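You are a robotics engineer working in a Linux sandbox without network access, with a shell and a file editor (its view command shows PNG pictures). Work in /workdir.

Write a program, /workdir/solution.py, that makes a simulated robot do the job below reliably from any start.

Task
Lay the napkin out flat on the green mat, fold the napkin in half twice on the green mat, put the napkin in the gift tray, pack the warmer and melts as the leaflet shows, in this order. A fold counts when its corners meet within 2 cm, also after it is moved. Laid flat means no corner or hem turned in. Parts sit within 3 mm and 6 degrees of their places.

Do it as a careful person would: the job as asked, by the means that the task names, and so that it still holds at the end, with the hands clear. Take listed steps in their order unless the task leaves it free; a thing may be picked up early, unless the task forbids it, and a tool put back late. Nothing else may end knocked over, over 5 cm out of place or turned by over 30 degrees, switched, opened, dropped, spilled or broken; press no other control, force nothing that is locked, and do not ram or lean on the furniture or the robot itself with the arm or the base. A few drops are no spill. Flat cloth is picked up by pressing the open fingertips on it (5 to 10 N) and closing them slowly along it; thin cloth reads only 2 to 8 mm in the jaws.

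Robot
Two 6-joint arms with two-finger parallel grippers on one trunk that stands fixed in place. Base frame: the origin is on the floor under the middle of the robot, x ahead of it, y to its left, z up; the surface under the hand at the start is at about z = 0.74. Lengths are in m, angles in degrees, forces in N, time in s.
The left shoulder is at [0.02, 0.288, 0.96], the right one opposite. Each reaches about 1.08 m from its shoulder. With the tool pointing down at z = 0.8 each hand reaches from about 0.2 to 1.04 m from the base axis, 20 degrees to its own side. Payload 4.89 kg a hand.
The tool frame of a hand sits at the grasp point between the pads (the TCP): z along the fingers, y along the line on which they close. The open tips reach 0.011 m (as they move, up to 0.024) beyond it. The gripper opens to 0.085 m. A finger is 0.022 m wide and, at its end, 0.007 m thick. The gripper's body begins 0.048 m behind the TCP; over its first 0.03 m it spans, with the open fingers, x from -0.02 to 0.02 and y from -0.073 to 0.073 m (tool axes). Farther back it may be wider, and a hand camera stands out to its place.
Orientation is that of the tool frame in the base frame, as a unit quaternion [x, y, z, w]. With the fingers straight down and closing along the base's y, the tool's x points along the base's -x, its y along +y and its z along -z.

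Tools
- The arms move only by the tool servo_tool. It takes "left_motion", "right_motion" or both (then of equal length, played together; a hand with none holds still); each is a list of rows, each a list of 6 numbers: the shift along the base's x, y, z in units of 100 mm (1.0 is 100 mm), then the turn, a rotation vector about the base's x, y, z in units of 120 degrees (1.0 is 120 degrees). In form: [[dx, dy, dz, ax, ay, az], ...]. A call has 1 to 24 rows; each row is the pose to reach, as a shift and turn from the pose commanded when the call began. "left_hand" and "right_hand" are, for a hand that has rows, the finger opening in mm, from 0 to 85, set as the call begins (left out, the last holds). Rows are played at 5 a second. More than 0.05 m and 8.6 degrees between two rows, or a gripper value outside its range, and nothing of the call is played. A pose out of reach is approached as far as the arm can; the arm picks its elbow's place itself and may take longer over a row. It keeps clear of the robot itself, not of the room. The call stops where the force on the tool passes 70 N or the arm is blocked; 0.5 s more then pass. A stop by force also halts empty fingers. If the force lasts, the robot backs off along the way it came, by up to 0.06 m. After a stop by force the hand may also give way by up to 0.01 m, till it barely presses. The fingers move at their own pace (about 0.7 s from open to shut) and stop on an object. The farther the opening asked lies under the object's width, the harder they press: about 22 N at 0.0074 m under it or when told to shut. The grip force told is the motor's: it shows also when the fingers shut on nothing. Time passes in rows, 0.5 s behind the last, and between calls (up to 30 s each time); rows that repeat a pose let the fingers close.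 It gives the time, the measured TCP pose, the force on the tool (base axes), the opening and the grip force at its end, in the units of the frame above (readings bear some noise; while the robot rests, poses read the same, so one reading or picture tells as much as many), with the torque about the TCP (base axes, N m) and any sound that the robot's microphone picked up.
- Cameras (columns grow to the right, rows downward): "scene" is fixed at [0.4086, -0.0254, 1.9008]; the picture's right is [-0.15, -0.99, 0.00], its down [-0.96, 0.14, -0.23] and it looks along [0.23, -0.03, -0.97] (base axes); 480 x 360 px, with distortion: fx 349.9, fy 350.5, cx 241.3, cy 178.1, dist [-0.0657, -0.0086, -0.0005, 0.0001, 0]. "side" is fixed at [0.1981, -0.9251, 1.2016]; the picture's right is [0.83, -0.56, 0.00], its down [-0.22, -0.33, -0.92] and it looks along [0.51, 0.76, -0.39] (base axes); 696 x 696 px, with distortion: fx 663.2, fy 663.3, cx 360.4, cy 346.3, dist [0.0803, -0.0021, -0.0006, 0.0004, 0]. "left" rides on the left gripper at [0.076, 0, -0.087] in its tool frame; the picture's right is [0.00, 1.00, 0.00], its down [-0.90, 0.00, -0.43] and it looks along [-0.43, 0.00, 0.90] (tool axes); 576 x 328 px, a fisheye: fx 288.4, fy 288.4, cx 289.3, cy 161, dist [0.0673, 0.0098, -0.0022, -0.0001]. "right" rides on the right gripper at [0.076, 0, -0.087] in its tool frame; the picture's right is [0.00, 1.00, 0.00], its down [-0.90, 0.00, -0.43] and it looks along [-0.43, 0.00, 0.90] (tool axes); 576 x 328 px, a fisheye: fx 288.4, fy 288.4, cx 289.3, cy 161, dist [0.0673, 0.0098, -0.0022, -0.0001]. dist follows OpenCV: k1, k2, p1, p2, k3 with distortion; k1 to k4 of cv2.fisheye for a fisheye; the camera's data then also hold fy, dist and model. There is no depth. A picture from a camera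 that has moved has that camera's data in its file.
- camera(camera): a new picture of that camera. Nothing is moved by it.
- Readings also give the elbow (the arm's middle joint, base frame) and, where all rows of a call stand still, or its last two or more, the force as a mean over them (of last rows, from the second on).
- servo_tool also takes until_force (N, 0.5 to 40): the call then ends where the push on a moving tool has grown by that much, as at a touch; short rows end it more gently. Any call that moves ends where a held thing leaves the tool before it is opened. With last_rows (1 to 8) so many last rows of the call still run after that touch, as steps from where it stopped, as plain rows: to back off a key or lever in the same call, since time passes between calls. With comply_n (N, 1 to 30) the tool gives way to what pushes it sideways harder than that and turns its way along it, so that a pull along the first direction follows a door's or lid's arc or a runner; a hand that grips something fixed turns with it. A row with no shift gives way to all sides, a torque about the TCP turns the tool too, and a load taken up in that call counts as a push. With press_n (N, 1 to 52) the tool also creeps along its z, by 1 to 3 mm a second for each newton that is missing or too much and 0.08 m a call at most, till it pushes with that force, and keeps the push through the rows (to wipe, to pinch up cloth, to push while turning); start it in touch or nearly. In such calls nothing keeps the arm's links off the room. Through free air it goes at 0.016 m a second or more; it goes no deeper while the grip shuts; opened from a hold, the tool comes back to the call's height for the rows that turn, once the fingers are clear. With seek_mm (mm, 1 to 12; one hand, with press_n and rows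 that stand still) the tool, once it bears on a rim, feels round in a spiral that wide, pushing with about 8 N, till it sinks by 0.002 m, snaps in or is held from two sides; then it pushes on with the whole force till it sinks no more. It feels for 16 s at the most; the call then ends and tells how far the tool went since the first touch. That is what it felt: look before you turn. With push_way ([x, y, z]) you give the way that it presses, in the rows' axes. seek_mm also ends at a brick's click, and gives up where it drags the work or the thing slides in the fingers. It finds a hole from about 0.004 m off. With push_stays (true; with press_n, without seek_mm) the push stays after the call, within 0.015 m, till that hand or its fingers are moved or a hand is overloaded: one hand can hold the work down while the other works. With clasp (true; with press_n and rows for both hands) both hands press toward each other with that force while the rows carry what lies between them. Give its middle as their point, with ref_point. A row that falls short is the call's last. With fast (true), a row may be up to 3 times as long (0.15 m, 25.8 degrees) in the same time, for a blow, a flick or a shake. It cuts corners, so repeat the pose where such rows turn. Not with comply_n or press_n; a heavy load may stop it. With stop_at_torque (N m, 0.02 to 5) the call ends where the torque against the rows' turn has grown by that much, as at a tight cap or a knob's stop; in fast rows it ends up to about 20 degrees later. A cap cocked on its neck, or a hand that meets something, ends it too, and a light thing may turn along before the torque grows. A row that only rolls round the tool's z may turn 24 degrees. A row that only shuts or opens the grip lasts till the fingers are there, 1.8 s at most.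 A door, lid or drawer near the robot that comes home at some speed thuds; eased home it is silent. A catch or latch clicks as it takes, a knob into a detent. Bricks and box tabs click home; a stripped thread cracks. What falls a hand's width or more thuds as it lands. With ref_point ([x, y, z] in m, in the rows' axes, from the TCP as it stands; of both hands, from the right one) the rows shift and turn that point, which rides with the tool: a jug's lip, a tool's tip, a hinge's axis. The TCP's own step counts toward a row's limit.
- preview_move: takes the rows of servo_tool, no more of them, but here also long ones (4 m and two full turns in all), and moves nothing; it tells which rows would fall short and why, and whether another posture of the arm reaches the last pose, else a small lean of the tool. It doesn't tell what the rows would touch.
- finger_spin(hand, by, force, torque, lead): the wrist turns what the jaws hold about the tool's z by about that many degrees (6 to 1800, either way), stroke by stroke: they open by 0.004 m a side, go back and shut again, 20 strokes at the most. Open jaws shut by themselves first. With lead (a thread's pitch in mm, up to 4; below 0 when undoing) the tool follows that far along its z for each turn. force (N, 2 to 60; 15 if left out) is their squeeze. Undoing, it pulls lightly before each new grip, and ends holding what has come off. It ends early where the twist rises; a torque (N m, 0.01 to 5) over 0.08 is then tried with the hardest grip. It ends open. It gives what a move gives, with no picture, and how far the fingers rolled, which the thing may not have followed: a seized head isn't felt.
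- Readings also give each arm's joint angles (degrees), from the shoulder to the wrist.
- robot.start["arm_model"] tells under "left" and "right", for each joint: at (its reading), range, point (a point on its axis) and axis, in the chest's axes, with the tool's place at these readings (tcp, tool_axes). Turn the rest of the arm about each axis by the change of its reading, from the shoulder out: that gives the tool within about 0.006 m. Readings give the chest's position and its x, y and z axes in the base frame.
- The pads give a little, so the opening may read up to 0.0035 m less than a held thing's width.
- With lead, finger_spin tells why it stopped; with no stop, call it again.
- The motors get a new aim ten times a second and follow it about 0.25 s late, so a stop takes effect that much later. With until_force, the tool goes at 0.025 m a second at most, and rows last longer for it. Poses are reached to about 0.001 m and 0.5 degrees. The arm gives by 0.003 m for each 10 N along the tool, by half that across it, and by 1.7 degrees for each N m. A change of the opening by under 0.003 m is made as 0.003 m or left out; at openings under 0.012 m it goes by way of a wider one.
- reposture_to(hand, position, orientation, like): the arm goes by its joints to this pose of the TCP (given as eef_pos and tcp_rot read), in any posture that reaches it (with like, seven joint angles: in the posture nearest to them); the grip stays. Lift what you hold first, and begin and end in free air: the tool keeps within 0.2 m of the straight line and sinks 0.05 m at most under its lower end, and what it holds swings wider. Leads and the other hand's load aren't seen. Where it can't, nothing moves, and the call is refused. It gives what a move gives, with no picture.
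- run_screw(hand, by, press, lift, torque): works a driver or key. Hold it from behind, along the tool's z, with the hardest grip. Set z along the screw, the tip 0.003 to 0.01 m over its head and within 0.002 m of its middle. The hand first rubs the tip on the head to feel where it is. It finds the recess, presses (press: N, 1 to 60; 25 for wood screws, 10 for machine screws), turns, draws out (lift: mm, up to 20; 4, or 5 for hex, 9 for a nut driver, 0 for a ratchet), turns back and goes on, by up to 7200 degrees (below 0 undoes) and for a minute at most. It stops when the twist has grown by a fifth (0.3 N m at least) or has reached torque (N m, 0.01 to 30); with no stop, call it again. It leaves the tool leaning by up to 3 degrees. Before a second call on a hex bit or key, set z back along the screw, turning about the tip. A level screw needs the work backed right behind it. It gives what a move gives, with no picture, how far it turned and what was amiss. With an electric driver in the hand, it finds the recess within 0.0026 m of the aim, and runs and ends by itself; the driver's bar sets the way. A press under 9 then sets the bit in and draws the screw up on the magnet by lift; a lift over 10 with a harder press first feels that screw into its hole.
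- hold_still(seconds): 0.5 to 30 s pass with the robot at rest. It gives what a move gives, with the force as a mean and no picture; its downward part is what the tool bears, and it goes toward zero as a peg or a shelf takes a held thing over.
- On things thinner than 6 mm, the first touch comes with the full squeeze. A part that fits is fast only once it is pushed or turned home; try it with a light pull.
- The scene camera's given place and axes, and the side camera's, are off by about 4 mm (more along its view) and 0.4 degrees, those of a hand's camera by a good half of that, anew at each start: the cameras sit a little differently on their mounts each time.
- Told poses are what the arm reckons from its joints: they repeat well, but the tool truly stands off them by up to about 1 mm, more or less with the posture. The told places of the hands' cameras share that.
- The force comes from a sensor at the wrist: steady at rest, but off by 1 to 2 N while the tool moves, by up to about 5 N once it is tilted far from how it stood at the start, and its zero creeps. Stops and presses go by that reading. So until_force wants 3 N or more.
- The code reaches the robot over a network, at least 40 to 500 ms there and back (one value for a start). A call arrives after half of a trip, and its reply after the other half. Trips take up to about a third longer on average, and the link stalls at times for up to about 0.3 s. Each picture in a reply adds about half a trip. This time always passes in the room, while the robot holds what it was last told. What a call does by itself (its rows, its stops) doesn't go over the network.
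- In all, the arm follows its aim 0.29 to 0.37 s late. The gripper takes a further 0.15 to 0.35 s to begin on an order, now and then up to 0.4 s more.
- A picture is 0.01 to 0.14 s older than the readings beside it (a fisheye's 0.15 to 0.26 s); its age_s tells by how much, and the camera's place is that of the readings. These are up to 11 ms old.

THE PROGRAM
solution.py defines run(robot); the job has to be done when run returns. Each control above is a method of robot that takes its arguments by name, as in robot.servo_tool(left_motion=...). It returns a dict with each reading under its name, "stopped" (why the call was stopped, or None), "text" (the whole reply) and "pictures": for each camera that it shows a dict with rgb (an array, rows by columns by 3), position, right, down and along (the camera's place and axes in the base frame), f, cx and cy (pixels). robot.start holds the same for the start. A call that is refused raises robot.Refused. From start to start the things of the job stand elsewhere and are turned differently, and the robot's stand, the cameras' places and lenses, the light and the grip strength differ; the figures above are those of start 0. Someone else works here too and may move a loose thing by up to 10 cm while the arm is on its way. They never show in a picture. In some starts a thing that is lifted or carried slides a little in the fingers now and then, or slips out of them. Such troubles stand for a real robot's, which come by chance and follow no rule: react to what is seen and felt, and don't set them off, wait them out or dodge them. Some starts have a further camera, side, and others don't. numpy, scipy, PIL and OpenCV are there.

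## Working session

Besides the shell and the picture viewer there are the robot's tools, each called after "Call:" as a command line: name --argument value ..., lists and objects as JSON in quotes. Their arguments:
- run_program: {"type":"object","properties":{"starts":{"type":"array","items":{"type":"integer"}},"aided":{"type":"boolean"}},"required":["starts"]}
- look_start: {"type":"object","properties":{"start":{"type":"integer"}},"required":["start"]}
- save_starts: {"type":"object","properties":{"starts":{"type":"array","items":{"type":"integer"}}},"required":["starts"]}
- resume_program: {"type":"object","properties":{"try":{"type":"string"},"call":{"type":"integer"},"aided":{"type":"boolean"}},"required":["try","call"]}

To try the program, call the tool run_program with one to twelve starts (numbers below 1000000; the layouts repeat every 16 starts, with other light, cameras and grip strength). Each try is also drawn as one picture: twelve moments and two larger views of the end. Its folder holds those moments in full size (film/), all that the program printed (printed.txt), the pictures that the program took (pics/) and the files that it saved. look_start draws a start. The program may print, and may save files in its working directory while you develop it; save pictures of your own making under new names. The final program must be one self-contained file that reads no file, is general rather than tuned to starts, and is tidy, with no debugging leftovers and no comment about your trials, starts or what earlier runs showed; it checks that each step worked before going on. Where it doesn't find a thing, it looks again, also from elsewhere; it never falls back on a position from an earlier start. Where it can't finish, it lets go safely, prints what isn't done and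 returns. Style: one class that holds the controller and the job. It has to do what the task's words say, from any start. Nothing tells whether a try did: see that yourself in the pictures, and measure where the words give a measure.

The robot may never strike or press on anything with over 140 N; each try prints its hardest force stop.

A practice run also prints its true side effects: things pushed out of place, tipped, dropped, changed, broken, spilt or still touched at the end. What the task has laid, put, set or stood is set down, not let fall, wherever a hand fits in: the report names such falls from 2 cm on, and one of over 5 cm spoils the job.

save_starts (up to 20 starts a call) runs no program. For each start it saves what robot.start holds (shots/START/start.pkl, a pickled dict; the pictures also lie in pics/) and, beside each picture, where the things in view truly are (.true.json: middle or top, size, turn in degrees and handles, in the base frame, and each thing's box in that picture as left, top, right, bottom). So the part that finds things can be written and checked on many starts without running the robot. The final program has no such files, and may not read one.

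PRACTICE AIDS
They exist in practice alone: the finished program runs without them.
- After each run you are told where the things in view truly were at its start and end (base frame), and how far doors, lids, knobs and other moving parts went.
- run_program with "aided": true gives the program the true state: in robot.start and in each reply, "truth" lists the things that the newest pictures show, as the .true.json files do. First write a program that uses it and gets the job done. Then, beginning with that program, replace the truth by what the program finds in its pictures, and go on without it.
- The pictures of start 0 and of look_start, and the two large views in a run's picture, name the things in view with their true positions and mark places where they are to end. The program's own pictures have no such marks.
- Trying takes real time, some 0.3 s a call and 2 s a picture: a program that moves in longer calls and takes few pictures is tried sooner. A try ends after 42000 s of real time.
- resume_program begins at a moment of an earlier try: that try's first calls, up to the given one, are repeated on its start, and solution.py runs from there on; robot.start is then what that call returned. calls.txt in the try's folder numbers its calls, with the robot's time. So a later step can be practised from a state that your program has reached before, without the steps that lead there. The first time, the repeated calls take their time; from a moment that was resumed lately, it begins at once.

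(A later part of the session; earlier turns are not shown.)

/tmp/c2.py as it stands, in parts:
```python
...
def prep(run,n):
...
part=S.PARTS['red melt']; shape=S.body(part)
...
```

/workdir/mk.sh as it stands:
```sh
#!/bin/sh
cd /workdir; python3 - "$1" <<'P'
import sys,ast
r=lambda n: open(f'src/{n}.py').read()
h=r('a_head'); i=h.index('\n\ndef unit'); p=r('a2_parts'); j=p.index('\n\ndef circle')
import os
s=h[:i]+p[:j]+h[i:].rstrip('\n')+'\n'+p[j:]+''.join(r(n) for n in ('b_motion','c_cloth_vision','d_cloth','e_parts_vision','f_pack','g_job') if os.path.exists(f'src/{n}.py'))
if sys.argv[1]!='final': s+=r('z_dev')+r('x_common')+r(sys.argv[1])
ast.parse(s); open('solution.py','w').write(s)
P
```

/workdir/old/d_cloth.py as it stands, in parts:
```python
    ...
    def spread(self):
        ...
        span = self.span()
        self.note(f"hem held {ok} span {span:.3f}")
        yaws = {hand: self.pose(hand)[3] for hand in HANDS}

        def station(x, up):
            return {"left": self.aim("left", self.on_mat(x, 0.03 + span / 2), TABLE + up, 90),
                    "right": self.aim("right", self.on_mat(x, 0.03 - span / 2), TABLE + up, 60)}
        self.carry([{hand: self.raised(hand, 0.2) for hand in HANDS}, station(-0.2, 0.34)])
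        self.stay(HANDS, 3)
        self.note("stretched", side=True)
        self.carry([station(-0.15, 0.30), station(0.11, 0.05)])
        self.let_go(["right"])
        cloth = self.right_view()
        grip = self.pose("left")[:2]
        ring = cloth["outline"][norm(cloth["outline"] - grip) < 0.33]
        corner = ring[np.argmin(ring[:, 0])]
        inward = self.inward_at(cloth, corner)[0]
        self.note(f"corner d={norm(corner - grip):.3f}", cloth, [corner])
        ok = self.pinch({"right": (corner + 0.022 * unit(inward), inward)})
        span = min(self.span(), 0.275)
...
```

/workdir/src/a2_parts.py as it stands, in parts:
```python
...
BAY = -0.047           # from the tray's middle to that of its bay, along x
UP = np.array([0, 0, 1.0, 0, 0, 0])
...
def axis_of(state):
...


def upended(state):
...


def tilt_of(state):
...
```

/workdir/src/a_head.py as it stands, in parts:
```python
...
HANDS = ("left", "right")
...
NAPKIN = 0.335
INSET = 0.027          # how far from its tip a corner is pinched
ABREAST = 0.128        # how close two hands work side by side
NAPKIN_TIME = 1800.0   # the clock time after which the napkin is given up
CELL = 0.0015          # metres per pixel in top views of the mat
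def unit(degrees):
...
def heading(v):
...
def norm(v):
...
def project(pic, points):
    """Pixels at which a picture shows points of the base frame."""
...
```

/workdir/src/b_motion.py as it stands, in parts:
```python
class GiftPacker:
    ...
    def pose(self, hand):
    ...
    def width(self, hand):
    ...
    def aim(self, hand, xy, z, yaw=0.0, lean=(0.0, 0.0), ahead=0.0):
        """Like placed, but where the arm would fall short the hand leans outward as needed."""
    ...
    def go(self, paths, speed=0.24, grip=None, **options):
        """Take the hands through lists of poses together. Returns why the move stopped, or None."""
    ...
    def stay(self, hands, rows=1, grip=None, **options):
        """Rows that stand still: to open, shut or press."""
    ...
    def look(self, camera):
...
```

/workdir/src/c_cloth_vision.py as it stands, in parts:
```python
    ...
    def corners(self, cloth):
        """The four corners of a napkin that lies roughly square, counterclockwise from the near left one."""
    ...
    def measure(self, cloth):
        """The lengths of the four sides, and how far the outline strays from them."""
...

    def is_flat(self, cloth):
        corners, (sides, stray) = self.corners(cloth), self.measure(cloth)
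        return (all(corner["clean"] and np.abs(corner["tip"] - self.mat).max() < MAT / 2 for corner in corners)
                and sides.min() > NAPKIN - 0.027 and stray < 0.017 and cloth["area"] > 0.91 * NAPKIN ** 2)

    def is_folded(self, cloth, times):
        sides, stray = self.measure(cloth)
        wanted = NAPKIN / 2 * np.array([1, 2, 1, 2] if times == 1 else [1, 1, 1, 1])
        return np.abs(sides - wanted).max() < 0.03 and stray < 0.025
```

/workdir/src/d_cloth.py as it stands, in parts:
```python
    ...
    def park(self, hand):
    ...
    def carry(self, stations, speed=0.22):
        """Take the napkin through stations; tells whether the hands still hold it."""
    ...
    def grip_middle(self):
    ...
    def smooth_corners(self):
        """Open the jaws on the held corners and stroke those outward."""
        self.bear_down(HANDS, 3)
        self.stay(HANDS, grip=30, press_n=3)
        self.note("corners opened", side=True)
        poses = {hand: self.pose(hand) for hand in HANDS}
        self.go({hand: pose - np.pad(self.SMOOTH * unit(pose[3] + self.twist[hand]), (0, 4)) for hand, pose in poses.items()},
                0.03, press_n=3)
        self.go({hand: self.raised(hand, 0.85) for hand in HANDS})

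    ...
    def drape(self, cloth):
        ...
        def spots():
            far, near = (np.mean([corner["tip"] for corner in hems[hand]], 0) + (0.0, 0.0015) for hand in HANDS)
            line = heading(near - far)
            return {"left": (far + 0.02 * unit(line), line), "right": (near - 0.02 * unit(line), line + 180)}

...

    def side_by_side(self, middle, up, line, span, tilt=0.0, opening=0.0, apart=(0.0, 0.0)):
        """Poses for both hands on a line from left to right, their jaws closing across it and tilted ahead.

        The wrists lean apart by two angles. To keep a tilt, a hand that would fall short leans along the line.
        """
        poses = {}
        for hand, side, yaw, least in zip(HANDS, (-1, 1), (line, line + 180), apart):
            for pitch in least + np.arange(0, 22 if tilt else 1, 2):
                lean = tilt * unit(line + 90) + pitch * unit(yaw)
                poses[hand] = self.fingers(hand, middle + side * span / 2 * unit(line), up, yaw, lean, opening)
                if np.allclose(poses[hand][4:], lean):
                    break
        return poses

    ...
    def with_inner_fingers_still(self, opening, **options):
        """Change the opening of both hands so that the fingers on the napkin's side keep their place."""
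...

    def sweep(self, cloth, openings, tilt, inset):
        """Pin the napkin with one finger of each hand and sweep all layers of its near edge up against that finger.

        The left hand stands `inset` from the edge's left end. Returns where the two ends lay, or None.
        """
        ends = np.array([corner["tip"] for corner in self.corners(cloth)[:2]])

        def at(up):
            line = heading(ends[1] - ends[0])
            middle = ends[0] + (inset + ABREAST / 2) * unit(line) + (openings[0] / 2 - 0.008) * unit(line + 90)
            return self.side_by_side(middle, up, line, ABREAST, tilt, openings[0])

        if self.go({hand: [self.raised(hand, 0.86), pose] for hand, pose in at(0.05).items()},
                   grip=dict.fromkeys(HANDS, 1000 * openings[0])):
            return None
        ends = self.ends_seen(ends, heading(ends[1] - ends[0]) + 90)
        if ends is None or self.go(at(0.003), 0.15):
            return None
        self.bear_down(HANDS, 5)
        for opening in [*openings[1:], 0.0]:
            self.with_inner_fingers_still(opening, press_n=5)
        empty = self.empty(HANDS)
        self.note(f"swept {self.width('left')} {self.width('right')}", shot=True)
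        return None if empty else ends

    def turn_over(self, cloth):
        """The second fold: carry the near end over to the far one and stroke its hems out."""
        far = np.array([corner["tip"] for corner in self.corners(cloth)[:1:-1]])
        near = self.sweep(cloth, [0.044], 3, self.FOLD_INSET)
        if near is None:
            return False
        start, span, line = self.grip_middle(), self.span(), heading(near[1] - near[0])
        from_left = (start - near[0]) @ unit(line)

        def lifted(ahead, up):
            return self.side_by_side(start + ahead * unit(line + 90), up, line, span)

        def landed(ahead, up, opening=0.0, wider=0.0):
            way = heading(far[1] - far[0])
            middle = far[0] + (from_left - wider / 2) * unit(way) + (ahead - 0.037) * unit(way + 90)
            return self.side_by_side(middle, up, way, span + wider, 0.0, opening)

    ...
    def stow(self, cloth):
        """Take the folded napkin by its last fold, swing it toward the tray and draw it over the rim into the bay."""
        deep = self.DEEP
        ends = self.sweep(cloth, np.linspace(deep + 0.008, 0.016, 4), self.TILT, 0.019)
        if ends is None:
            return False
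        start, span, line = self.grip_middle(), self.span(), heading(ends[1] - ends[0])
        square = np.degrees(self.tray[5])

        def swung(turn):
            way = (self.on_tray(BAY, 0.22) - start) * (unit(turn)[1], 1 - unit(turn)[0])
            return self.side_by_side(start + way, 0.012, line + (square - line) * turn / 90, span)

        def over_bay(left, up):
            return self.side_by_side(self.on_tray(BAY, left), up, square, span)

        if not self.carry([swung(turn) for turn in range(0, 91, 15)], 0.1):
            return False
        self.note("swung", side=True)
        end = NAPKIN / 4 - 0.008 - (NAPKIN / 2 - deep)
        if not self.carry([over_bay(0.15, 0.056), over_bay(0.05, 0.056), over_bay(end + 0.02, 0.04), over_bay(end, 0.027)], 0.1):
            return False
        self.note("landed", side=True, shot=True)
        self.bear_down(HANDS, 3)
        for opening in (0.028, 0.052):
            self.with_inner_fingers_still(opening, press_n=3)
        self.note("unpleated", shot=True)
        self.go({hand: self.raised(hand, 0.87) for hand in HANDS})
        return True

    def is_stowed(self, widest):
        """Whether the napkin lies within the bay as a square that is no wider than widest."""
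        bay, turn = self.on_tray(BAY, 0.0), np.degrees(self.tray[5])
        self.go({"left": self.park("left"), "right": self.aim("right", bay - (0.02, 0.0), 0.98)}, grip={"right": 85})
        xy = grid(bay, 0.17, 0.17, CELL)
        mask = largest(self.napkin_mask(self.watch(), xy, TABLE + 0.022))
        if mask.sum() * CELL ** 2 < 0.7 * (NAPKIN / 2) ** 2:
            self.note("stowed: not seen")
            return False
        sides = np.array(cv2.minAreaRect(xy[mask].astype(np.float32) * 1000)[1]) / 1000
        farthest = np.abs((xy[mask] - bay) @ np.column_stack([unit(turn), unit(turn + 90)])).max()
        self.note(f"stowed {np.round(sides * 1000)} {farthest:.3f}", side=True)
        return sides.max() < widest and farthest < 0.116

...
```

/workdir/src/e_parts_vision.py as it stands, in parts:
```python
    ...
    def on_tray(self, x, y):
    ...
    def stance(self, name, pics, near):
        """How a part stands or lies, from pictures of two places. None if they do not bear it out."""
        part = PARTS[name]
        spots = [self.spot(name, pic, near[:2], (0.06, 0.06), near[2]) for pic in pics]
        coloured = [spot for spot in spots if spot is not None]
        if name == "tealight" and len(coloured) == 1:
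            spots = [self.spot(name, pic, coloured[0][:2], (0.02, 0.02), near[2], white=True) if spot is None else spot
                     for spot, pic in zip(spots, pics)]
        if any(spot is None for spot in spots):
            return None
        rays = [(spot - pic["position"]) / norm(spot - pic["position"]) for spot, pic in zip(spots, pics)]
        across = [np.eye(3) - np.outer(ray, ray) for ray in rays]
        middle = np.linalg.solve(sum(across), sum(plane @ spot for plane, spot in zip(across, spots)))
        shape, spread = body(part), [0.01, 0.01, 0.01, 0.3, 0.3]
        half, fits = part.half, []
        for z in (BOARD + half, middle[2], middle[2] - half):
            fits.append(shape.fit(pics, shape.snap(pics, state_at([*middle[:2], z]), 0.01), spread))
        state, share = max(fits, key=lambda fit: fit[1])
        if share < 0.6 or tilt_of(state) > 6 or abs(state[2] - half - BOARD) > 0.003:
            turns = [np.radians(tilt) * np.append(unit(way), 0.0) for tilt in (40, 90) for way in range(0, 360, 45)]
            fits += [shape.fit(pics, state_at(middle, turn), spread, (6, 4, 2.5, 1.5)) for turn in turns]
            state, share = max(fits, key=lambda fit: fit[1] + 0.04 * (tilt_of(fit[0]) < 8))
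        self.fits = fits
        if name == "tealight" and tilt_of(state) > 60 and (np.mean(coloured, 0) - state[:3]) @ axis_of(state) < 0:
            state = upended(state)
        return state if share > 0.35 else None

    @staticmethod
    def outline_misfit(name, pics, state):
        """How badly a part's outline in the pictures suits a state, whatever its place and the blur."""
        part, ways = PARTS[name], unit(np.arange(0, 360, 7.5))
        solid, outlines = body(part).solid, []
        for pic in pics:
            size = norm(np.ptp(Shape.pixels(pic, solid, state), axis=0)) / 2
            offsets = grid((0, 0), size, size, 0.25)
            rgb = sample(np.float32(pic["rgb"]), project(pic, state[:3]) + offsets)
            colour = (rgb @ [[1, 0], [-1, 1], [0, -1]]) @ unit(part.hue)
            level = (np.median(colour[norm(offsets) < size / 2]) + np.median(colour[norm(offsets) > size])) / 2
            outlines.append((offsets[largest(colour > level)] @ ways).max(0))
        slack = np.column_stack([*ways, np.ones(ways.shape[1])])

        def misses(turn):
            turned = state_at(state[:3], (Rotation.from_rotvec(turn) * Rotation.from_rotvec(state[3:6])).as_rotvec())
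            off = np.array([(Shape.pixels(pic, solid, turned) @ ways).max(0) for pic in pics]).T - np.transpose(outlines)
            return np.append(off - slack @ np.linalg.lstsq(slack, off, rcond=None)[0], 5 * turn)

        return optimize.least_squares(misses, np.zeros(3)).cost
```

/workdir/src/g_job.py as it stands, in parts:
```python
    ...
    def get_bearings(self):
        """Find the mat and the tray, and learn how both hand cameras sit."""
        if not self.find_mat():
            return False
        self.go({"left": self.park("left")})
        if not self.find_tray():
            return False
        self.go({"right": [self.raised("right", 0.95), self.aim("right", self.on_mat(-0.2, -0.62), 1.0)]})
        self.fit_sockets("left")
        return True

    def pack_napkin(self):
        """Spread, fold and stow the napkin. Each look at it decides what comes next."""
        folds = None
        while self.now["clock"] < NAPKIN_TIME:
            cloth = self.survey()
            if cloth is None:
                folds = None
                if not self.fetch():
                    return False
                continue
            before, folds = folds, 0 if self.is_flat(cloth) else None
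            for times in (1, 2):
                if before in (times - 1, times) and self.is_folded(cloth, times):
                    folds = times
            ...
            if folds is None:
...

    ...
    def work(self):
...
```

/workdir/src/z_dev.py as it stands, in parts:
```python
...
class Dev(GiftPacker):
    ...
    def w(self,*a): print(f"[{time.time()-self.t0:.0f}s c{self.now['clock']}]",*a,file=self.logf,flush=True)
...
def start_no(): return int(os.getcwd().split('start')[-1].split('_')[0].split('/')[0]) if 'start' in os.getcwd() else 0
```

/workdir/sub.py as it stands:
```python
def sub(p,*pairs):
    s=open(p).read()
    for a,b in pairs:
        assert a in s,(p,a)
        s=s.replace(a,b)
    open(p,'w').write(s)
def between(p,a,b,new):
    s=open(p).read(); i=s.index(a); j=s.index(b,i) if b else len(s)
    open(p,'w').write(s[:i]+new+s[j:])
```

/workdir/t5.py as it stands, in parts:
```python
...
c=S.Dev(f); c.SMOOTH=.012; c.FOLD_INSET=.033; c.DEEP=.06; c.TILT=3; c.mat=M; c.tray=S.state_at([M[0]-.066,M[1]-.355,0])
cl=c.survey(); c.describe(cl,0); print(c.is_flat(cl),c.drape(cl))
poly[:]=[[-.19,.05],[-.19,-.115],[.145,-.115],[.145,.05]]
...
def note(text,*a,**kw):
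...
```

Call:
run_program --starts '[18,34,50,22,38,54]' --aided true

```text
start 18: the program ran to its end; ended at 69 s after 35 calls; force stops 0; side effects: none; picture: runs/036_start18/film.png
truly, at the start (base frame, m): napkin middle [0.761, 0.14, 0.761], its own corners [[0.679, 0.17, 0.745], [0.72, 0.074, 0.741], [0.725, 0.111, 0.758], [0.794, 0.216, 0.764]], 20% lying open; green mat top [0.748, 0.148, 0.74], turned -90.0 degrees; gift tray top [0.635, -0.207, 0.758], turned -90.0 degrees; beeswax tealight middle [0.589, -0.36, 0.764], turned 40.0 degrees; melt warmer middle [0.769, -0.397, 0.781], turned -90.0 degrees; warmer dish middle [0.769, -0.497, 0.762], turned -90.0 degrees; pink wax melt middle [0.615, -0.508, 0.762], turned -89.0 degrees; green wax melt middle [0.832, -0.412, 0.762], turned 6.0 degrees; orange wax melt middle [0.605, -0.455, 0.762], turned 112.0 degrees; purple wax melt middle [0.646, -0.381, 0.762], turned -4.0 degrees; red wax melt middle [0.568, -0.589, 0.755], turned -4.0 degrees; gift tray middle [0.682, -0.207, 0.765], turned -90.0 degrees; gift board middle [0.686, -0.322, 0.746], turned -90.0 degrees
truly, at the end (base frame, m): napkin middle [0.761, 0.14, 0.761], its own corners [[0.679, 0.17, 0.745], [0.72, 0.074, 0.741], [0.725, 0.111, 0.758], [0.794, 0.216, 0.764]], 20% lying open; green mat top [0.748, 0.148, 0.74], turned -90.0 degrees; gift tray top [0.635, -0.207, 0.758], turned -90.0 degrees; beeswax tealight middle [0.589, -0.36, 0.764], turned 40.0 degrees; melt warmer middle [0.769, -0.397, 0.781], turned -90.0 degrees; warmer dish middle [0.769, -0.497, 0.762], turned -90.0 degrees; pink wax melt middle [0.615, -0.508, 0.762], turned -89.0 degrees; green wax melt middle [0.832, -0.412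, 0.762], turned 6.0 degrees; orange wax melt middle [0.605, -0.455, 0.762], turned 112.0 degrees; purple wax melt middle [0.646, -0.381, 0.762], turned -4.0 degrees; red wax melt middle [0.568, -0.589, 0.755], turned -4.0 degrees; gift board middle [0.686, -0.322, 0.746], turned -90.0 degrees; gift tray middle [0.682, -0.207, 0.765], turned -90.0 degrees; blue t-shirt middle [0.877, -0.697, 0.775], its own corners (two of the hem, then the upper outer ends) [[0.796, -0.692, 0.742], [0.872, -0.674, 0.741], [0.893, -0.795, 0.741], [0.816, -0.624, 0.743]], the middle of its top edge [0.969, -0.75, 0.742], 17% lying open

start 34: the program ran to its end; ended at 77 s after 35 calls; force stops 0; side effects: none; picture: runs/036_start34/film.png
truly, at the start (base frame, m): napkin middle [0.761, 0.14, 0.761], its own corners [[0.679, 0.171, 0.745], [0.72, 0.074, 0.741], [0.725, 0.112, 0.758], [0.794, 0.217, 0.764]], 20% lying open; green mat top [0.748, 0.148, 0.74], turned -90.0 degrees; gift tray top [0.635, -0.207, 0.758], turned -90.0 degrees; beeswax tealight middle [0.589, -0.36, 0.764], turned 40.0 degrees; melt warmer middle [0.769, -0.397, 0.781], turned -90.0 degrees; warmer dish middle [0.769, -0.497, 0.762], turned -90.0 degrees; pink wax melt middle [0.615, -0.508, 0.762], turned -89.0 degrees; green wax melt middle [0.832, -0.412, 0.762], turned 6.0 degrees; orange wax melt middle [0.605, -0.455, 0.762], turned 112.0 degrees; purple wax melt middle [0.646, -0.381, 0.762], turned -4.0 degrees; red wax melt middle [0.568, -0.589, 0.755], turned -4.0 degrees; gift board middle [0.686, -0.322, 0.746], turned -90.0 degrees; gift tray middle [0.682, -0.207, 0.765], turned -90.0 degrees
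truly, at the end (base frame, m): napkin middle [0.761, 0.14, 0.761], its own corners [[0.679, 0.171, 0.745], [0.72, 0.074, 0.741], [0.725, 0.112, 0.758], [0.794, 0.217, 0.764]], 20% lying open; green mat top [0.748, 0.148, 0.74], turned -90.0 degrees; gift tray top [0.635, -0.207, 0.758], turned -90.0 degrees; beeswax tealight middle [0.589, -0.36, 0.764], turned 40.0 degrees; melt warmer middle [0.769, -0.397, 0.781], turned -90.0 degrees; warmer dish middle [0.769, -0.497, 0.762], turned -90.0 degrees; pink wax melt middle [0.615, -0.508, 0.762], turned -89.0 degrees; green wax melt middle [0.832, -0.412, 0.762], turned 6.0 degrees; orange wax melt middle [0.605, -0.455, 0.762], turned 112.0 degrees; purple wax melt middle [0.646, -0.381, 0.762], turned -4.0 degrees; red wax melt middle [0.568, -0.589, 0.755], turned -4.0 degrees; gift board middle [0.686, -0.322, 0.746], turned -90.0 degrees; gift tray middle [0.682, -0.207, 0.765], turned -90.0 degrees; blue t-shirt middle [0.877, -0.697, 0.775], its own corners (two of the hem, then the upper outer ends) [[0.797, -0.692, 0.742], [0.872, -0.674, 0.741], [0.894, -0.795, 0.741], [0.816, -0.624, 0.743]], the middle of its top edge [0.969, -0.749, 0.742], 17% lying open

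start 50: the program ran to its end; ended at 55 s after 34 calls; force stops 0; side effects: none; picture: runs/036_start50/film.png
truly, at the start (base frame, m): napkin middle [0.761, 0.14, 0.761], its own corners [[0.679, 0.171, 0.745], [0.72, 0.074, 0.741], [0.725, 0.112, 0.758], [0.794, 0.217, 0.764]], 20% lying open; green mat top [0.748, 0.148, 0.74], turned -90.0 degrees; gift tray top [0.635, -0.207, 0.758], turned -90.0 degrees; beeswax tealight middle [0.589, -0.36, 0.764], turned 40.0 degrees; melt warmer middle [0.769, -0.397, 0.781], turned -90.0 degrees; warmer dish middle [0.769, -0.497, 0.762], turned -90.0 degrees; pink wax melt middle [0.615, -0.508, 0.762], turned -89.0 degrees; green wax melt middle [0.832, -0.412, 0.762], turned 6.0 degrees; orange wax melt middle [0.605, -0.455, 0.762], turned 112.0 degrees; purple wax melt middle [0.646, -0.381, 0.762], turned -4.0 degrees; red wax melt middle [0.568, -0.589, 0.755], turned -4.0 degrees; gift board middle [0.686, -0.322, 0.746], turned -90.0 degrees; gift tray middle [0.682, -0.207, 0.765], turned -90.0 degrees
truly, at the end (base frame, m): napkin middle [0.761, 0.14, 0.761], its own corners [[0.679, 0.171, 0.745], [0.72, 0.074, 0.741], [0.725, 0.112, 0.758], [0.794, 0.217, 0.764]], 20% lying open; green mat top [0.748, 0.148, 0.74], turned -90.0 degrees; gift tray top [0.635, -0.207, 0.758], turned -90.0 degrees; beeswax tealight middle [0.589, -0.36, 0.764], turned 40.0 degrees; melt warmer middle [0.769, -0.397, 0.781], turned -90.0 degrees; warmer dish middle [0.769, -0.497, 0.762], turned -90.0 degrees; pink wax melt middle [0.615, -0.508, 0.762], turned -89.0 degrees; green wax melt middle [0.832, -0.412, 0.762], turned 6.0 degrees; orange wax melt middle [0.605, -0.455, 0.762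], turned 112.0 degrees; purple wax melt middle [0.646, -0.381, 0.762], turned -4.0 degrees; red wax melt middle [0.568, -0.589, 0.755], turned -4.0 degrees; blue t-shirt middle [0.877, -0.697, 0.775], its own corners (two of the hem, then the upper outer ends) [[0.797, -0.692, 0.742], [0.872, -0.674, 0.741], [0.894, -0.795, 0.741], [0.816, -0.624, 0.743]], the middle of its top edge [0.969, -0.749, 0.742], 17% lying open; gift board middle [0.686, -0.322, 0.746], turned -90.0 degrees

start 22: the program ran to its end; ended at 51 s after 34 calls; force stops 0; side effects: none; picture: runs/036_start22/film.png
truly, at the start (base frame, m): napkin middle [0.755, 0.252, 0.764], its own corners [[0.656, 0.276, 0.741], [0.73, 0.193, 0.741], [0.729, 0.228, 0.793], [0.885, 0.302, 0.742]], 22% lying open; green mat top [0.748, 0.298, 0.74], turned -90.0 degrees; gift tray top [0.635, -0.057, 0.758], turned -90.0 degrees; beeswax tealight middle [0.588, -0.227, 0.764], turned -90.0 degrees; melt warmer middle [0.787, -0.236, 0.781], turned 34.0 degrees; warmer dish middle [0.8, -0.36, 0.762], turned -44.0 degrees; pink wax melt middle [0.679, -0.362, 0.762], turned -90.0 degrees; green wax melt middle [0.679, -0.222, 0.762], turned -90.0 degrees; orange wax melt middle [0.605, -0.279, 0.762], turned 71.0 degrees; purple wax melt middle [0.679, -0.292, 0.762], turned -90.0 degrees; red wax melt middle [0.654, -0.439, 0.755], turned 4.0 degrees; gift board middle [0.686, -0.172, 0.746], turned -90.0 degrees; gift tray middle [0.682, -0.057, 0.765], turned -90.0 degrees
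truly, at the end (base frame, m): napkin middle [0.755, 0.252, 0.764], its own corners [[0.656, 0.276, 0.741], [0.73, 0.193, 0.741], [0.729, 0.228, 0.793], [0.885, 0.302, 0.742]], 22% lying open; green mat top [0.748, 0.298, 0.74], turned -90.0 degrees; gift tray top [0.635, -0.057, 0.758], turned -90.0 degrees; beeswax tealight middle [0.588, -0.227, 0.764], turned -90.0 degrees; melt warmer middle [0.787, -0.236, 0.781], turned 34.0 degrees; warmer dish middle [0.8, -0.36, 0.762], turned -44.0 degrees; pink wax melt middle [0.679, -0.362, 0.762], turned -90.0 degrees; green wax melt middle [0.679, -0.222, 0.762], turned -90.0 degrees; orange wax melt middle [0.605, -0.279, 0.762], turned 71.0 degrees; purple wax melt middle [0.679, -0.292, 0.762], turned -90.0 degrees; red wax melt middle [0.654, -0.439, 0.755], turned 4.0 degrees; gift board middle [0.686, -0.172, 0.746], turned -90.0 degrees; blue t-shirt middle [0.877, -0.547, 0.775], its own corners (two of the hem, then the upper outer ends) [[0.796, -0.542, 0.742], [0.872, -0.524, 0.741], [0.893, -0.645, 0.741], [0.816, -0.474, 0.743]], the middle of its top edge [0.969, -0.6, 0.742], 17% lying open; gift tray middle [0.682, -0.057, 0.765], turned -90.0 degrees

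start 38: the program ran to its end; ended at 55 s after 34 calls; force stops 0; side effects: none; picture: runs/036_start38/film.png
truly, at the start (base frame, m): napkin middle [0.755, 0.252, 0.764], its own corners [[0.656, 0.276, 0.741], [0.73, 0.193, 0.741], [0.729, 0.228, 0.793], [0.885, 0.302, 0.742]], 22% lying open; green mat top [0.748, 0.298, 0.74], turned -90.0 degrees; gift tray top [0.635, -0.057, 0.758], turned -90.0 degrees; beeswax tealight middle [0.588, -0.227, 0.764], turned -90.0 degrees; melt warmer middle [0.787, -0.236, 0.781], turned 34.0 degrees; warmer dish middle [0.8, -0.36, 0.762], turned -44.0 degrees; pink wax melt middle [0.679, -0.362, 0.762], turned -90.0 degrees; green wax melt middle [0.679, -0.222, 0.762], turned -90.0 degrees; orange wax melt middle [0.605, -0.279, 0.762], turned 71.0 degrees; purple wax melt middle [0.679, -0.292, 0.762], turned -90.0 degrees; red wax melt middle [0.654, -0.439, 0.755], turned 4.0 degrees; gift board middle [0.686, -0.172, 0.746], turned -90.0 degrees; gift tray middle [0.682, -0.057, 0.765], turned -90.0 degrees
truly, at the end (base frame, m): napkin middle [0.755, 0.252, 0.764], its own corners [[0.656, 0.276, 0.741], [0.73, 0.193, 0.741], [0.729, 0.228, 0.793], [0.885, 0.302, 0.742]], 22% lying open; green mat top [0.748, 0.298, 0.74], turned -90.0 degrees; gift tray top [0.635, -0.057, 0.758], turned -90.0 degrees; beeswax tealight middle [0.588, -0.227, 0.764], turned -90.0 degrees; melt warmer middle [0.787, -0.236, 0.781], turned 34.0 degrees; warmer dish middle [0.8, -0.36, 0.762], turned -44.0 degrees; pink wax melt middle [0.679, -0.362, 0.762], turned -90.0 degrees; green wax melt middle [0.679, -0.222, 0.762], turned -90.0 degrees; orange wax melt middle [0.605, -0.279, 0.762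], turned 71.0 degrees; purple wax melt middle [0.679, -0.292, 0.762], turned -90.0 degrees; red wax melt middle [0.654, -0.439, 0.755], turned 4.0 degrees; gift board middle [0.686, -0.172, 0.746], turned -90.0 degrees; blue t-shirt middle [0.877, -0.547, 0.775], its own corners (two of the hem, then the upper outer ends) [[0.796, -0.542, 0.742], [0.872, -0.524, 0.741], [0.893, -0.645, 0.741], [0.816, -0.474, 0.743]], the middle of its top edge [0.969, -0.6, 0.742], 17% lying open; gift tray middle [0.682, -0.057, 0.765], turned -90.0 degrees

start 54: the program ran to its end; ended at 61 s after 34 calls; force stops 0; side effects: none; picture: runs/036_start54/film.png
truly, at the start (base frame, m): napkin middle [0.755, 0.252, 0.764], its own corners [[0.656, 0.276, 0.741], [0.73, 0.193, 0.741], [0.729, 0.228, 0.793], [0.885, 0.302, 0.742]], 22% lying open; green mat top [0.748, 0.298, 0.74], turned -90.0 degrees; gift tray top [0.635, -0.057, 0.758], turned -90.0 degrees; beeswax tealight middle [0.588, -0.227, 0.764], turned -90.0 degrees; melt warmer middle [0.787, -0.236, 0.781], turned 34.0 degrees; warmer dish middle [0.8, -0.36, 0.762], turned -44.0 degrees; pink wax melt middle [0.679, -0.362, 0.762], turned -90.0 degrees; green wax melt middle [0.679, -0.222, 0.762], turned -90.0 degrees; orange wax melt middle [0.605, -0.279, 0.762], turned 71.0 degrees; purple wax melt middle [0.679, -0.292, 0.762], turned -90.0 degrees; red wax melt middle [0.654, -0.439, 0.755], turned 4.0 degrees; gift board middle [0.686, -0.172, 0.746], turned -90.0 degrees; gift tray middle [0.682, -0.057, 0.765], turned -90.0 degrees
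truly, at the end (base frame, m): napkin middle [0.755, 0.252, 0.764], its own corners [[0.656, 0.276, 0.741], [0.73, 0.193, 0.741], [0.729, 0.228, 0.793], [0.885, 0.302, 0.742]], 22% lying open; green mat top [0.748, 0.298, 0.74], turned -90.0 degrees; gift tray top [0.635, -0.057, 0.758], turned -90.0 degrees; beeswax tealight middle [0.588, -0.227, 0.764], turned -90.0 degrees; melt warmer middle [0.787, -0.236, 0.781], turned 34.0 degrees; warmer dish middle [0.8, -0.36, 0.762], turned -44.0 degrees; pink wax melt middle [0.679, -0.362, 0.762], turned -90.0 degrees; green wax melt middle [0.679, -0.222, 0.762], turned -90.0 degrees; orange wax melt middle [0.605, -0.279, 0.762], turned 71.0 degrees; purple wax melt middle [0.679, -0.292, 0.762], turned -90.0 degrees; red wax melt middle [0.654, -0.439, 0.755], turned 4.0 degrees; gift board middle [0.686, -0.172, 0.746], turned -90.0 degrees; blue t-shirt middle [0.877, -0.547, 0.775], its own corners (two of the hem, then the upper outer ends) [[0.796, -0.542, 0.742], [0.872, -0.524, 0.741], [0.893, -0.645, 0.741], [0.816, -0.474, 0.743]], the middle of its top edge [0.969, -0.6, 0.742], 17% lying open; gift tray middle [0.682, -0.057, 0.765], turned -90.0 degrees
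```

```bash
cd /workdir && python3 - <<'P'
from sub import sub
sub('src/e_parts_vision.py',('''colour = (rgb @ [[1, 0], [-1, 1], [0, -1]]) @ unit(part.hue)''','''colour = (rgb @ [[1, 0], [-1, 1], [0, -1]]) @ unit(part.hue) / (rgb.sum(-1) + 60)'''),
('''level = (np.median(colour[norm(offsets) < size / 2]) + np.median(colour[norm(offsets) > size])) / 2''','''level = LV * np.median(colour[norm(offsets) < size / 2]) + (1 - LV) * np.median(colour[norm(offsets) > size])'''))
P
./mk.sh run23; cat > /tmp/c3.py <<'P'
exec(open('/tmp/c2.py').read().split("for run,ns")[0])
ims=[]
for s in (18,34,50,22,38,54):
    run=f'036_start{s}'; m=re.search(r'STATE (\[.*\]) (\d+)',open(f'runs/{run}/log.txt').read()); st=np.array(ast.literal_eval(m.group(1))); n=int(m.group(2))
    if S.axis_of(st)[1]>0: st=S.upended(st)
    P=[prep(run,k) for k in range(n-1,n+5)]; c=P[0][0]; pics=[p[1] for p in P]
    for S.LV in (0.3,0.5):
        print(s,S.LV,'  '.join('%5.1f/%5.1f'%tuple(c.outline_misfit('red melt',[p],x) for x in (st,S.upended(st))) for p in pics))
    ims.append(np.hstack([cv2.resize(cv2.getRectSubPix(p['rgb'],(100,90),tuple(map(float,S.project(p,st[:3])))),None,fx=2.2,fy=2.2) for p in pics]))
cv2.imwrite('v/a.png',np.vstack(ims)[...,::-1])
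P
python3 /tmp/c3.py
```

```text
18 0.3   2.3/  9.7    1.5/  9.1    4.8/ 11.6    2.6/ 10.5    4.9/ 13.9    4.6/ 13.3
18 0.5   2.3/ 10.1    2.3/  7.8    5.7/ 13.7    3.3/  9.2    4.5/ 14.2    5.1/ 13.9
34 0.3   2.3/  9.1    2.3/  6.6    4.7/ 11.1    4.3/  8.1    4.4/ 13.9    4.7/ 13.3
34 0.5   2.2/ 10.2    2.8/  5.9    5.9/ 12.3    4.5/  5.8    4.2/ 14.2    4.2/ 12.5
50 0.3   2.3/  8.4    2.2/  6.6    2.9/  8.7    3.5/ 12.6    3.2/ 12.4    4.9/ 12.1
50 0.5   2.6/  9.5    3.0/  5.8    3.7/  7.6    3.6/ 12.5    3.4/ 12.7    4.6/ 11.8
22 0.3   2.0/  5.7    2.3/  8.1    3.7/ 10.7    2.7/  9.2    4.2/ 11.8    4.6/ 10.9
22 0.5   2.6/  5.5    2.5/  7.3    4.5/ 11.6    3.8/ 11.2    4.2/ 12.5    4.3/ 10.2
38 0.3   1.7/  5.2    2.3/  8.6    4.1/ 10.8    2.4/  8.2    4.1/ 16.2    4.9/  9.5
38 0.5   2.3/  4.6    2.9/  7.7    5.4/ 12.1    3.2/ 10.5    3.6/ 14.9    4.7/ 10.3
54 0.3   1.7/  6.8    1.8/  8.1    2.6/ 12.0    3.6/  8.2    4.3/ 10.2    3.7/ 11.0
54 0.5   2.1/  7.1    2.8/  7.2    2.7/ 11.9    4.0/  9.1    4.2/ 10.7    4.2/  9.8
```

View /workdir/v/a.png

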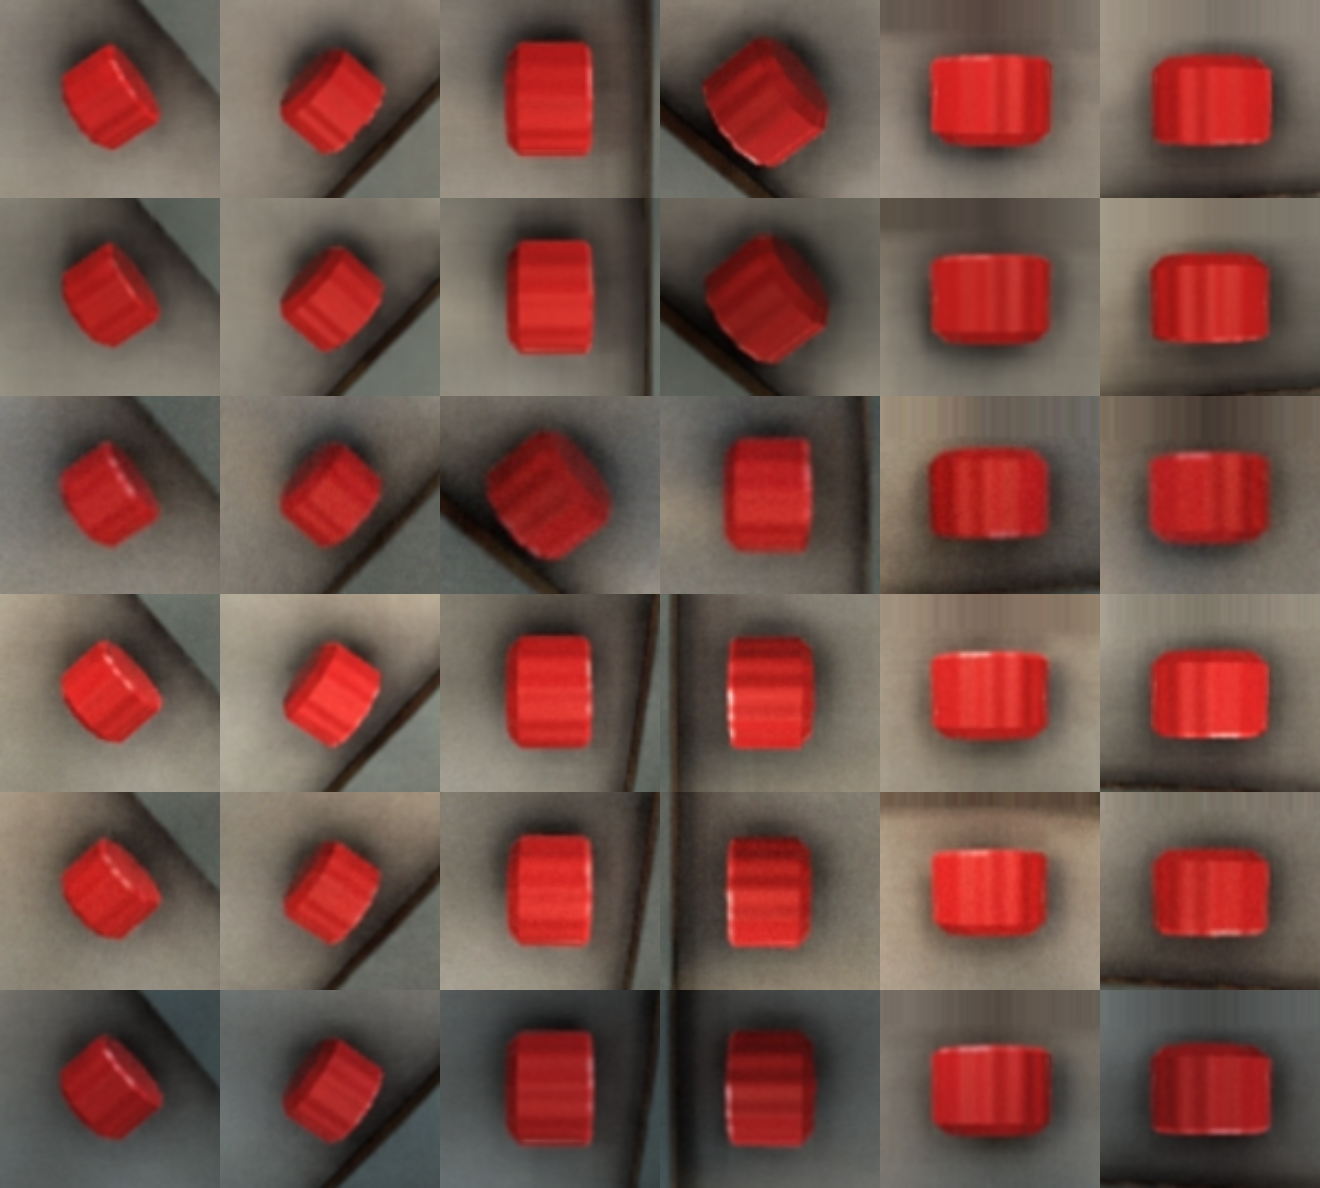

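```bash
cd /workdir && for s in 54 58 60 62 63; do echo == $s; awk '/SEEN 1/{f=1} f&&/ N[0-9]+ /{print} /SEEN 2/{exit}' runs/034_start$s/log.txt | tail -9 | sed -E 's/^\[[0-9]+s c[0-9.]+\] N[0-9]+ //; s/TRUE open [0-9.]+ top [0-9.]+//; s/, /,/g' | cut -c1-170; done
```

```text
== 54
SEEN 1 0.6 0.5 0.5 0.2 [156 332 164 317] 0.008 area 0.0547  [[136,24,4],[135,14,1],[-186,13,1],[-186,8,19]]
ends [[-185.0,9.5],[-186.5,-146.5],[-186.3,14.3],[-189.7,-146.3]]   [[136,24,4],[135,14,1],[-186,13,1],[-186,8,19]]
swept 0.0032 0.0029   [[134,19,4],[133,10,1],[-155,0,28],[-153,4,28]]
lifted area 0.0271  [[135,19,4],[134,9,1],[-62,-2,124],[-61,2,125]]
ends [[131.5,24.5],[145.0,-139.0],[130.0,21.8],[137.0,-134.3]]   [[135,19,4],[134,9,1],[45,4,102],[46,8,102]]
ends [[130.0,21.8],[137.0,-134.3],[131.3,20.9],[135.6,-134.0]]   [[136,20,4],[134,10,1],[75,5,64],[76,9,64]]
opened   [[138,18,2],[136,8,1],[105,9,35],[111,12,30]]
stroked   [[137,18,1],[137,8,0],[132,22,3],[129,16,2]]
SEEN 2 1.6 0.5 0.8 0.8 [152 162 162 164] 0.019 area 0.0281  [[138,18,1],[137,8,1],[133,22,7],[129,17,3]]
== 58
SEEN 1 0.2 0.3 0.3 2.2 [161 341 156 347] 0.023 area 0.0594  [[153,33,1],[-176,52,4],[-195,48,1],[126,45,12]]
ends [[-195.5,47.0],[-189.5,-113.5],[-192.1,48.8],[-188.5,-113.0]]   [[153,33,1],[-176,52,4],[-195,48,1],[126,45,12]]
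swept 0.0024 0.0032   [[152,28,1],[-165,45,14],[-158,36,28],[125,41,12]]
lifted area 0.0278  [[151,27,1],[-68,50,111],[-67,38,125],[124,40,12]]
ends [[151.0,33.5],[151.0,-122.5],[149.5,47.0],[146.5,-121.0]]   [[151,27,1],[63,32,89],[65,19,103],[124,40,12]]
ends [[149.5,47.0],[146.5,-121.0],[150.1,49.5],[144.6,-120.1]]   [[152,27,1],[94,46,49],[94,34,63],[126,40,12]]
opened   [[152,26,2],[132,49,17],[123,45,28],[126,37,11]]
stroked   [[152,26,1],[136,50,0],[139,48,1],[122,36,1]]
SEEN 2 0.2 0.2 0.4 0.8 [168 159 177 162] 0.009 area 0.0300  [[152,26,1],[137,50,4],[139,49,8],[123,36,2]]
== 60
SEEN 1 0.5 0.1 0.3 1.0 [167 339 155 332] 0.011 area 0.0566  [[146,11,1],[137,19,1],[-188,22,1],[-185,19,1]]
ends [[-186.5,24.5],[-191.0,-142.0],[-190.5,20.9],[-191.3,-138.3]]   [[146,11,1],[137,19,1],[-188,22,1],[-185,19,1]]
swept 0.0031 0.0029   [[142,9,1],[132,17,1],[-157,23,9],[-156,17,2]]
lifted area 0.0252  [[142,9,1],[132,17,1],[-67,23,103],[-66,16,96]]
ends [[145.0,8.0],[148.0,-146.5],[142.8,17.8],[141.0,-144.5]]   [[142,9,1],[132,17,1],[57,9,83],[58,3,75]]
ends [[142.8,17.8],[141.0,-144.5],[143.8,18.2],[140.2,-143.8]]   [[142,9,1],[132,17,2],[87,21,42],[87,15,35]]
opened   [[142,9,1],[133,16,3],[113,20,22],[112,14,19]]
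stroked   [[142,9,0],[133,17,1],[148,21,1],[139,10,2]]
SEEN 2 0.3 0.2 0.6 0.7 [164 159 171 165] 0.007 area 0.0293  [[142,9,1],[133,17,1],[146,21,8],[134,12,14]]
== 62
SEEN 1 0.2 0.1 0.2 0.1 [167 341 165 332] 0.004 area 0.0573  [[141,18,1],[143,22,6],[-193,25,1],[-192,23,1]]
ends [[-189.5,26.0],[-194.0,-140.5],[-190.3,25.2],[-193.5,-136.8]]   [[141,18,1],[143,22,6],[-193,25,1],[-192,23,1]]
swept 0.0049 0.0038   [[140,11,1],[142,15,7],[-163,22,5],[-161,19,1]]
lifted area 0.0261  [[140,11,1],[141,15,6],[-72,21,101],[-70,18,96]]
ends [[142.0,23.0],[146.5,-142.0],[142.8,17.7],[140.8,-144.3]]   [[140,11,1],[141,15,7],[48,18,79],[50,16,74]]
ends [[142.8,17.7],[140.8,-144.3],[142.2,16.5],None]   [[140,11,1],[141,15,7],[81,15,40],[83,12,35]]
opened   [[138,14,1],[138,18,4],[122,18,20],[117,16,20]]
stroked   [[138,15,0],[138,19,1],[138,18,2],[137,17,2]]
SEEN 2 0.7 0.2 0.2 0.4 [164 161 162 164] 0.005 area 0.0285  [[138,16,1],[138,19,2],[137,18,9],[132,17,16]]
== 63
SEEN 1 0.6 0.1 0.1 0.1 [161 333 164 345] 0.008 area 0.0574  [[141,49,16],[-190,51,2],[-200,46,3],[138,50,3]]
ends [[-200.0,44.0],[-194.0,-116.5],[-199.5,49.4],[-194.5,-110.5]]   [[141,49,16],[-190,51,2],[-200,46,3],[138,50,3]]
swept 0.0032 0.0067   [[138,50,16],[-166,36,23],[-177,36,1],[135,51,3]]
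lifted area 0.0267  [[136,49,16],[-76,39,120],[-87,39,97],[134,50,3]]
ends [[145.0,51.5],[139.0,-112.0],[138.5,49.3],[135.1,-111.6]]   [[136,49,16],[56,40,97],[45,42,75],[134,50,3]]
ends [[138.5,49.3],[135.1,-111.6],[138.0,49.7],[137.0,-111.0]]   [[136,49,16],[81,35,59],[71,38,37],[135,50,2]]
opened   [[132,52,16],[108,31,42],[94,32,32],[130,53,3]]
stroked   [[133,55,1],[142,46,1],[137,44,2],[130,53,0]]
SEEN 2 0.5 0.1 0.6 1.0 [169 156 162 161] 0.011 area 0.0286  [[133,55,9],[141,45,4],[137,44,11],[130,54,1]]
```

```bash
cd /workdir && python3 - <<'P'
from sub import sub, between
sub('src/e_parts_vision.py',('''level = LV * np.median(colour[norm(offsets) < size / 2]) + (1 - LV) *''','''level = 0.3 * np.median(colour[norm(offsets) < size / 2]) + 0.7 *'''),
('''        if name == "tealight" and tilt_of(state) > 60 and (np.mean(coloured, 0) - state[:3]) @ axis_of(state) < 0:
            state = upended(state)
        return state if share > 0.35 else None
''','''        if share < 0.35:
            return None
        ends = (state, upended(state))
        if tilt_of(state) > 60 and name == "tealight":
            return max(ends, key=lambda end: (np.mean(coloured, 0) - end[:3]) @ axis_of(end))
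        if tilt_of(state) > 60 and name.endswith("melt"):
            return min(ends, key=partial(self.outline_misfit, name, pics))
        return state
'''))
sub('src/a_head.py',('''ABREAST = 0.128        # how close two hands work side by side
''',''))
sub('src/c_cloth_vision.py',('''    def is_flat(self, cloth):
        corners, (sides, stray) = self.corners(cloth), self.measure(cloth)
''','''    def is_flat(self, cloth, slack):
        corners, (sides, stray) = self.corners(cloth), self.measure(cloth)
'''),('''sides.min() > NAPKIN - 0.027 and stray < 0.017 and''','''sides.min() > NAPKIN - 0.019 - 2 * slack and stray < 0.012 + slack
                and'''),
('''        return np.abs(sides - wanted).max() < 0.03 and stray < 0.025''','''        return np.abs(sides - wanted).max() < 0.024 + 2 * slack and stray < 0.014 + 0.003 * times + 2 * slack'''),
('''def is_folded(self, cloth, times):''','''def is_folded(self, cloth, times, slack):'''))
sub('src/d_cloth.py',
('''    def sweep(self, cloth, openings, tilt, inset):''','''    def sweep(self, cloth, openings, tilt, inset, span):'''),
('''(inset + ABREAST / 2)''','''(inset + span / 2)'''),('''line, ABREAST, tilt''','''line, span, tilt'''),
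('''        empty = self.empty(HANDS)
        self.note(f"swept {self.width('left')} {self.width('right')}", shot=True)
''','''        self.stay(HANDS, 3)
        empty = self.empty(HANDS)
        self.note(f"swept {self.width('left')} {self.width('right')}", shot=True)
'''),
('''self.sweep(cloth, [0.044], 3, self.FOLD_INSET)''','''self.sweep(cloth, [0.044], 3, self.FOLD_INSET, 0.152 - self.FOLD_INSET)'''),
('''(ahead - 0.037)''','''(ahead - 0.033)'''),
('''self.SMOOTH * unit''','''0.02 * unit'''),
('''        self.note("corners opened", side=True)
''',''),
)
between('src/d_cloth.py','''        deep = self.DEEP''','''    def is_stowed''','''        deep = self.DEEP
        ends = self.sweep(cloth, np.linspace(deep + 0.008, 0.016, 4), self.TILT, 0.016, 0.142)
        if ends is None:
            return False
        start, span, line = self.grip_middle(), self.span(), heading(ends[1] - ends[0])
        square = np.degrees(self.tray[5])

        def held(middle, up, way, share=1.0):
            return self.side_by_side(middle, up, way, span - 0.006 * share, apart=(13 * share, 5.5 * share))

        def swung(turn):
            way = (self.on_tray(BAY + 0.004, 0.22) - start) * (unit(turn)[1], 1 - unit(turn)[0])
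            return held(start + way, 0.01, line + (square - line) * turn / 90, np.clip(turn / 60 - 0.25, 0, 1))

        def over_bay(left, up):
            return held(self.on_tray(BAY + 0.004, left), up, square)

        if not self.carry([swung(turn) for turn in range(0, 91, 15)], 0.1):
            return False
        self.note(f"swung {self.width('left')} {self.width('right')}")
        self.look("scene"); self.note("swung2")
        end = deep - NAPKIN / 4 - 0.008
        if not self.carry([over_bay(0.145, 0.054), over_bay(0.06, 0.054)], 0.1):
            return False
        self.note("over", side=True)
        if not self.carry([over_bay(end + 0.02, 0.036), over_bay(end, 0.024)], 0.08):
            return False
        self.note("landed", side=True, shot=True)
        for opening in (0.028, deep - 0.008):
            self.with_inner_fingers_still(opening, press_n=3)
        self.note("unpleated", shot=True)
        self.go({hand: self.pose(hand) + 0.09 * UP for hand in HANDS}, 0.12)
        return True

''')
sub('src/d_cloth.py',('''        self.go({"left": self.park("left"), "right": self.aim("right", bay - (0.02, 0.0), 0.98)}, grip={"right": 85})
''','''        self.go({"left": self.park("left")})
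        self.go({"right": self.aim("right", bay - (0.02, 0.0), 0.98)}, grip={"right": 85})
'''),('''        self.note(f"swung {self.width('left')} {self.width('right')}")
        self.look("scene"); self.note("swung2")
''','''        self.note(f"swung {self.width('left')} {self.width('right')}", side=True)
'''))
sub('src/g_job.py',('''            before, folds = folds, 0 if self.is_flat(cloth) else None
''','''            slack = np.interp(self.now["clock"], [400, 900], [0.0, 0.005])
            before, folds = folds, 0 if self.is_flat(cloth, slack) else None
'''),('''self.is_folded(cloth, times)''','''self.is_folded(cloth, times, slack)'''))
P
cat > src/run24.py <<'P'
def run(robot):
    c=Dev(robot); c.fits=[]; j=start_no(); c.CAP=5400
    c.FOLD_INSET=(0.033,0.044)[j%2]; c.DEEP,c.TILT=((0.056,2.4),(0.076,1.9))[j//2%2]
    c.w('VAR',c.FOLD_INSET,c.DEEP)
    try: c.work()
    except TimeoutError: print('cap')
P
./mk.sh run24; sed -i 's/c.is_flat(cl)/c.is_flat(cl,0)/; s/is_folded(cl,\([12]\))/is_folded(cl,\1,0)/' t5.py; python3 t5.py; grep -c SHORT /tmp/f/log.txt; grep -A12 "swung" /tmp/f/log.txt | cut -c1-250 | head -30
```

```text
True True
True
True
True True False True
False
0
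[1s c62.7] N13 swung 0.002 0.002  TRUE open 0.22 top 0.798 [[-127, 0, 4], [-82, -125, 1], [-72, -80, 58], [84, -99, 1]]
[1s c65.4]    servo_tool {'left_motion': 10, 'right_motion': 10}  |l [0.5155, -0.197, 0.8204][-0.0, 13.0, -0.0] F[0, 0, 0] w0.002 g20 |r [0.6594, -0.197, 0.8195][176.0, -6.0, 0.0] F[0, 0, 0] w0.002 g20
[1s c65.4]    look side 25
[1s c65.4] N14 over  TRUE open 0.22 top 0.798 [[-127, 0, 4], [-82, -125, 1], [-72, -80, 58], [84, -99, 1]]
[1s c67.7]    servo_tool {'left_motion': 8, 'right_motion': 8}  |l [0.5155, -0.2888, 0.7904][0.0, 13.0, 0.0] F[0, 0, 0] w0.002 g20 |r [0.6594, -0.2888, 0.7896][168.0, -5.0, -0.0] F[0, 0, 0] w0.002 g20
[1s c67.7]    look left 26
[1s c67.7]    look right 27
[1s c67.7]    look side 28
[1s c67.7] N15 landed  TRUE open 0.22 top 0.798 [[-127, 0, 4], [-82, -125, 1], [-72, -80, 58], [84, -99, 1]]
[1s c68.6]    servo_tool {'press_n': 3, 'left_motion': 1, 'left_hand': 28.0, 'right_motion': 1, 'right_hand': 28.0}  |l [0.5155, -0.3018, 0.7904][0.0, 13.0, 0.0] F[0, 0, 3] w0.028 g0 |r [0.6594, -0.3018, 0.7896][168.0, -5.0, -0.0] F[0, 0, 3] w0.028 g
[1s c69.5]    servo_tool {'press_n': 3, 'left_motion': 1, 'left_hand': 52.0, 'right_motion': 1, 'right_hand': 52.0}  |l [0.5155, -0.3138, 0.7904][0.0, 13.0, 0.0] F[0, 0, 3] w0.052 g0 |r [0.6594, -0.3138, 0.7896][168.0, -5.0, -0.0] F[0, 0, 3] w0.052 g
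[1s c69.5]    look left 29
[1s c69.5]    look right 30
```

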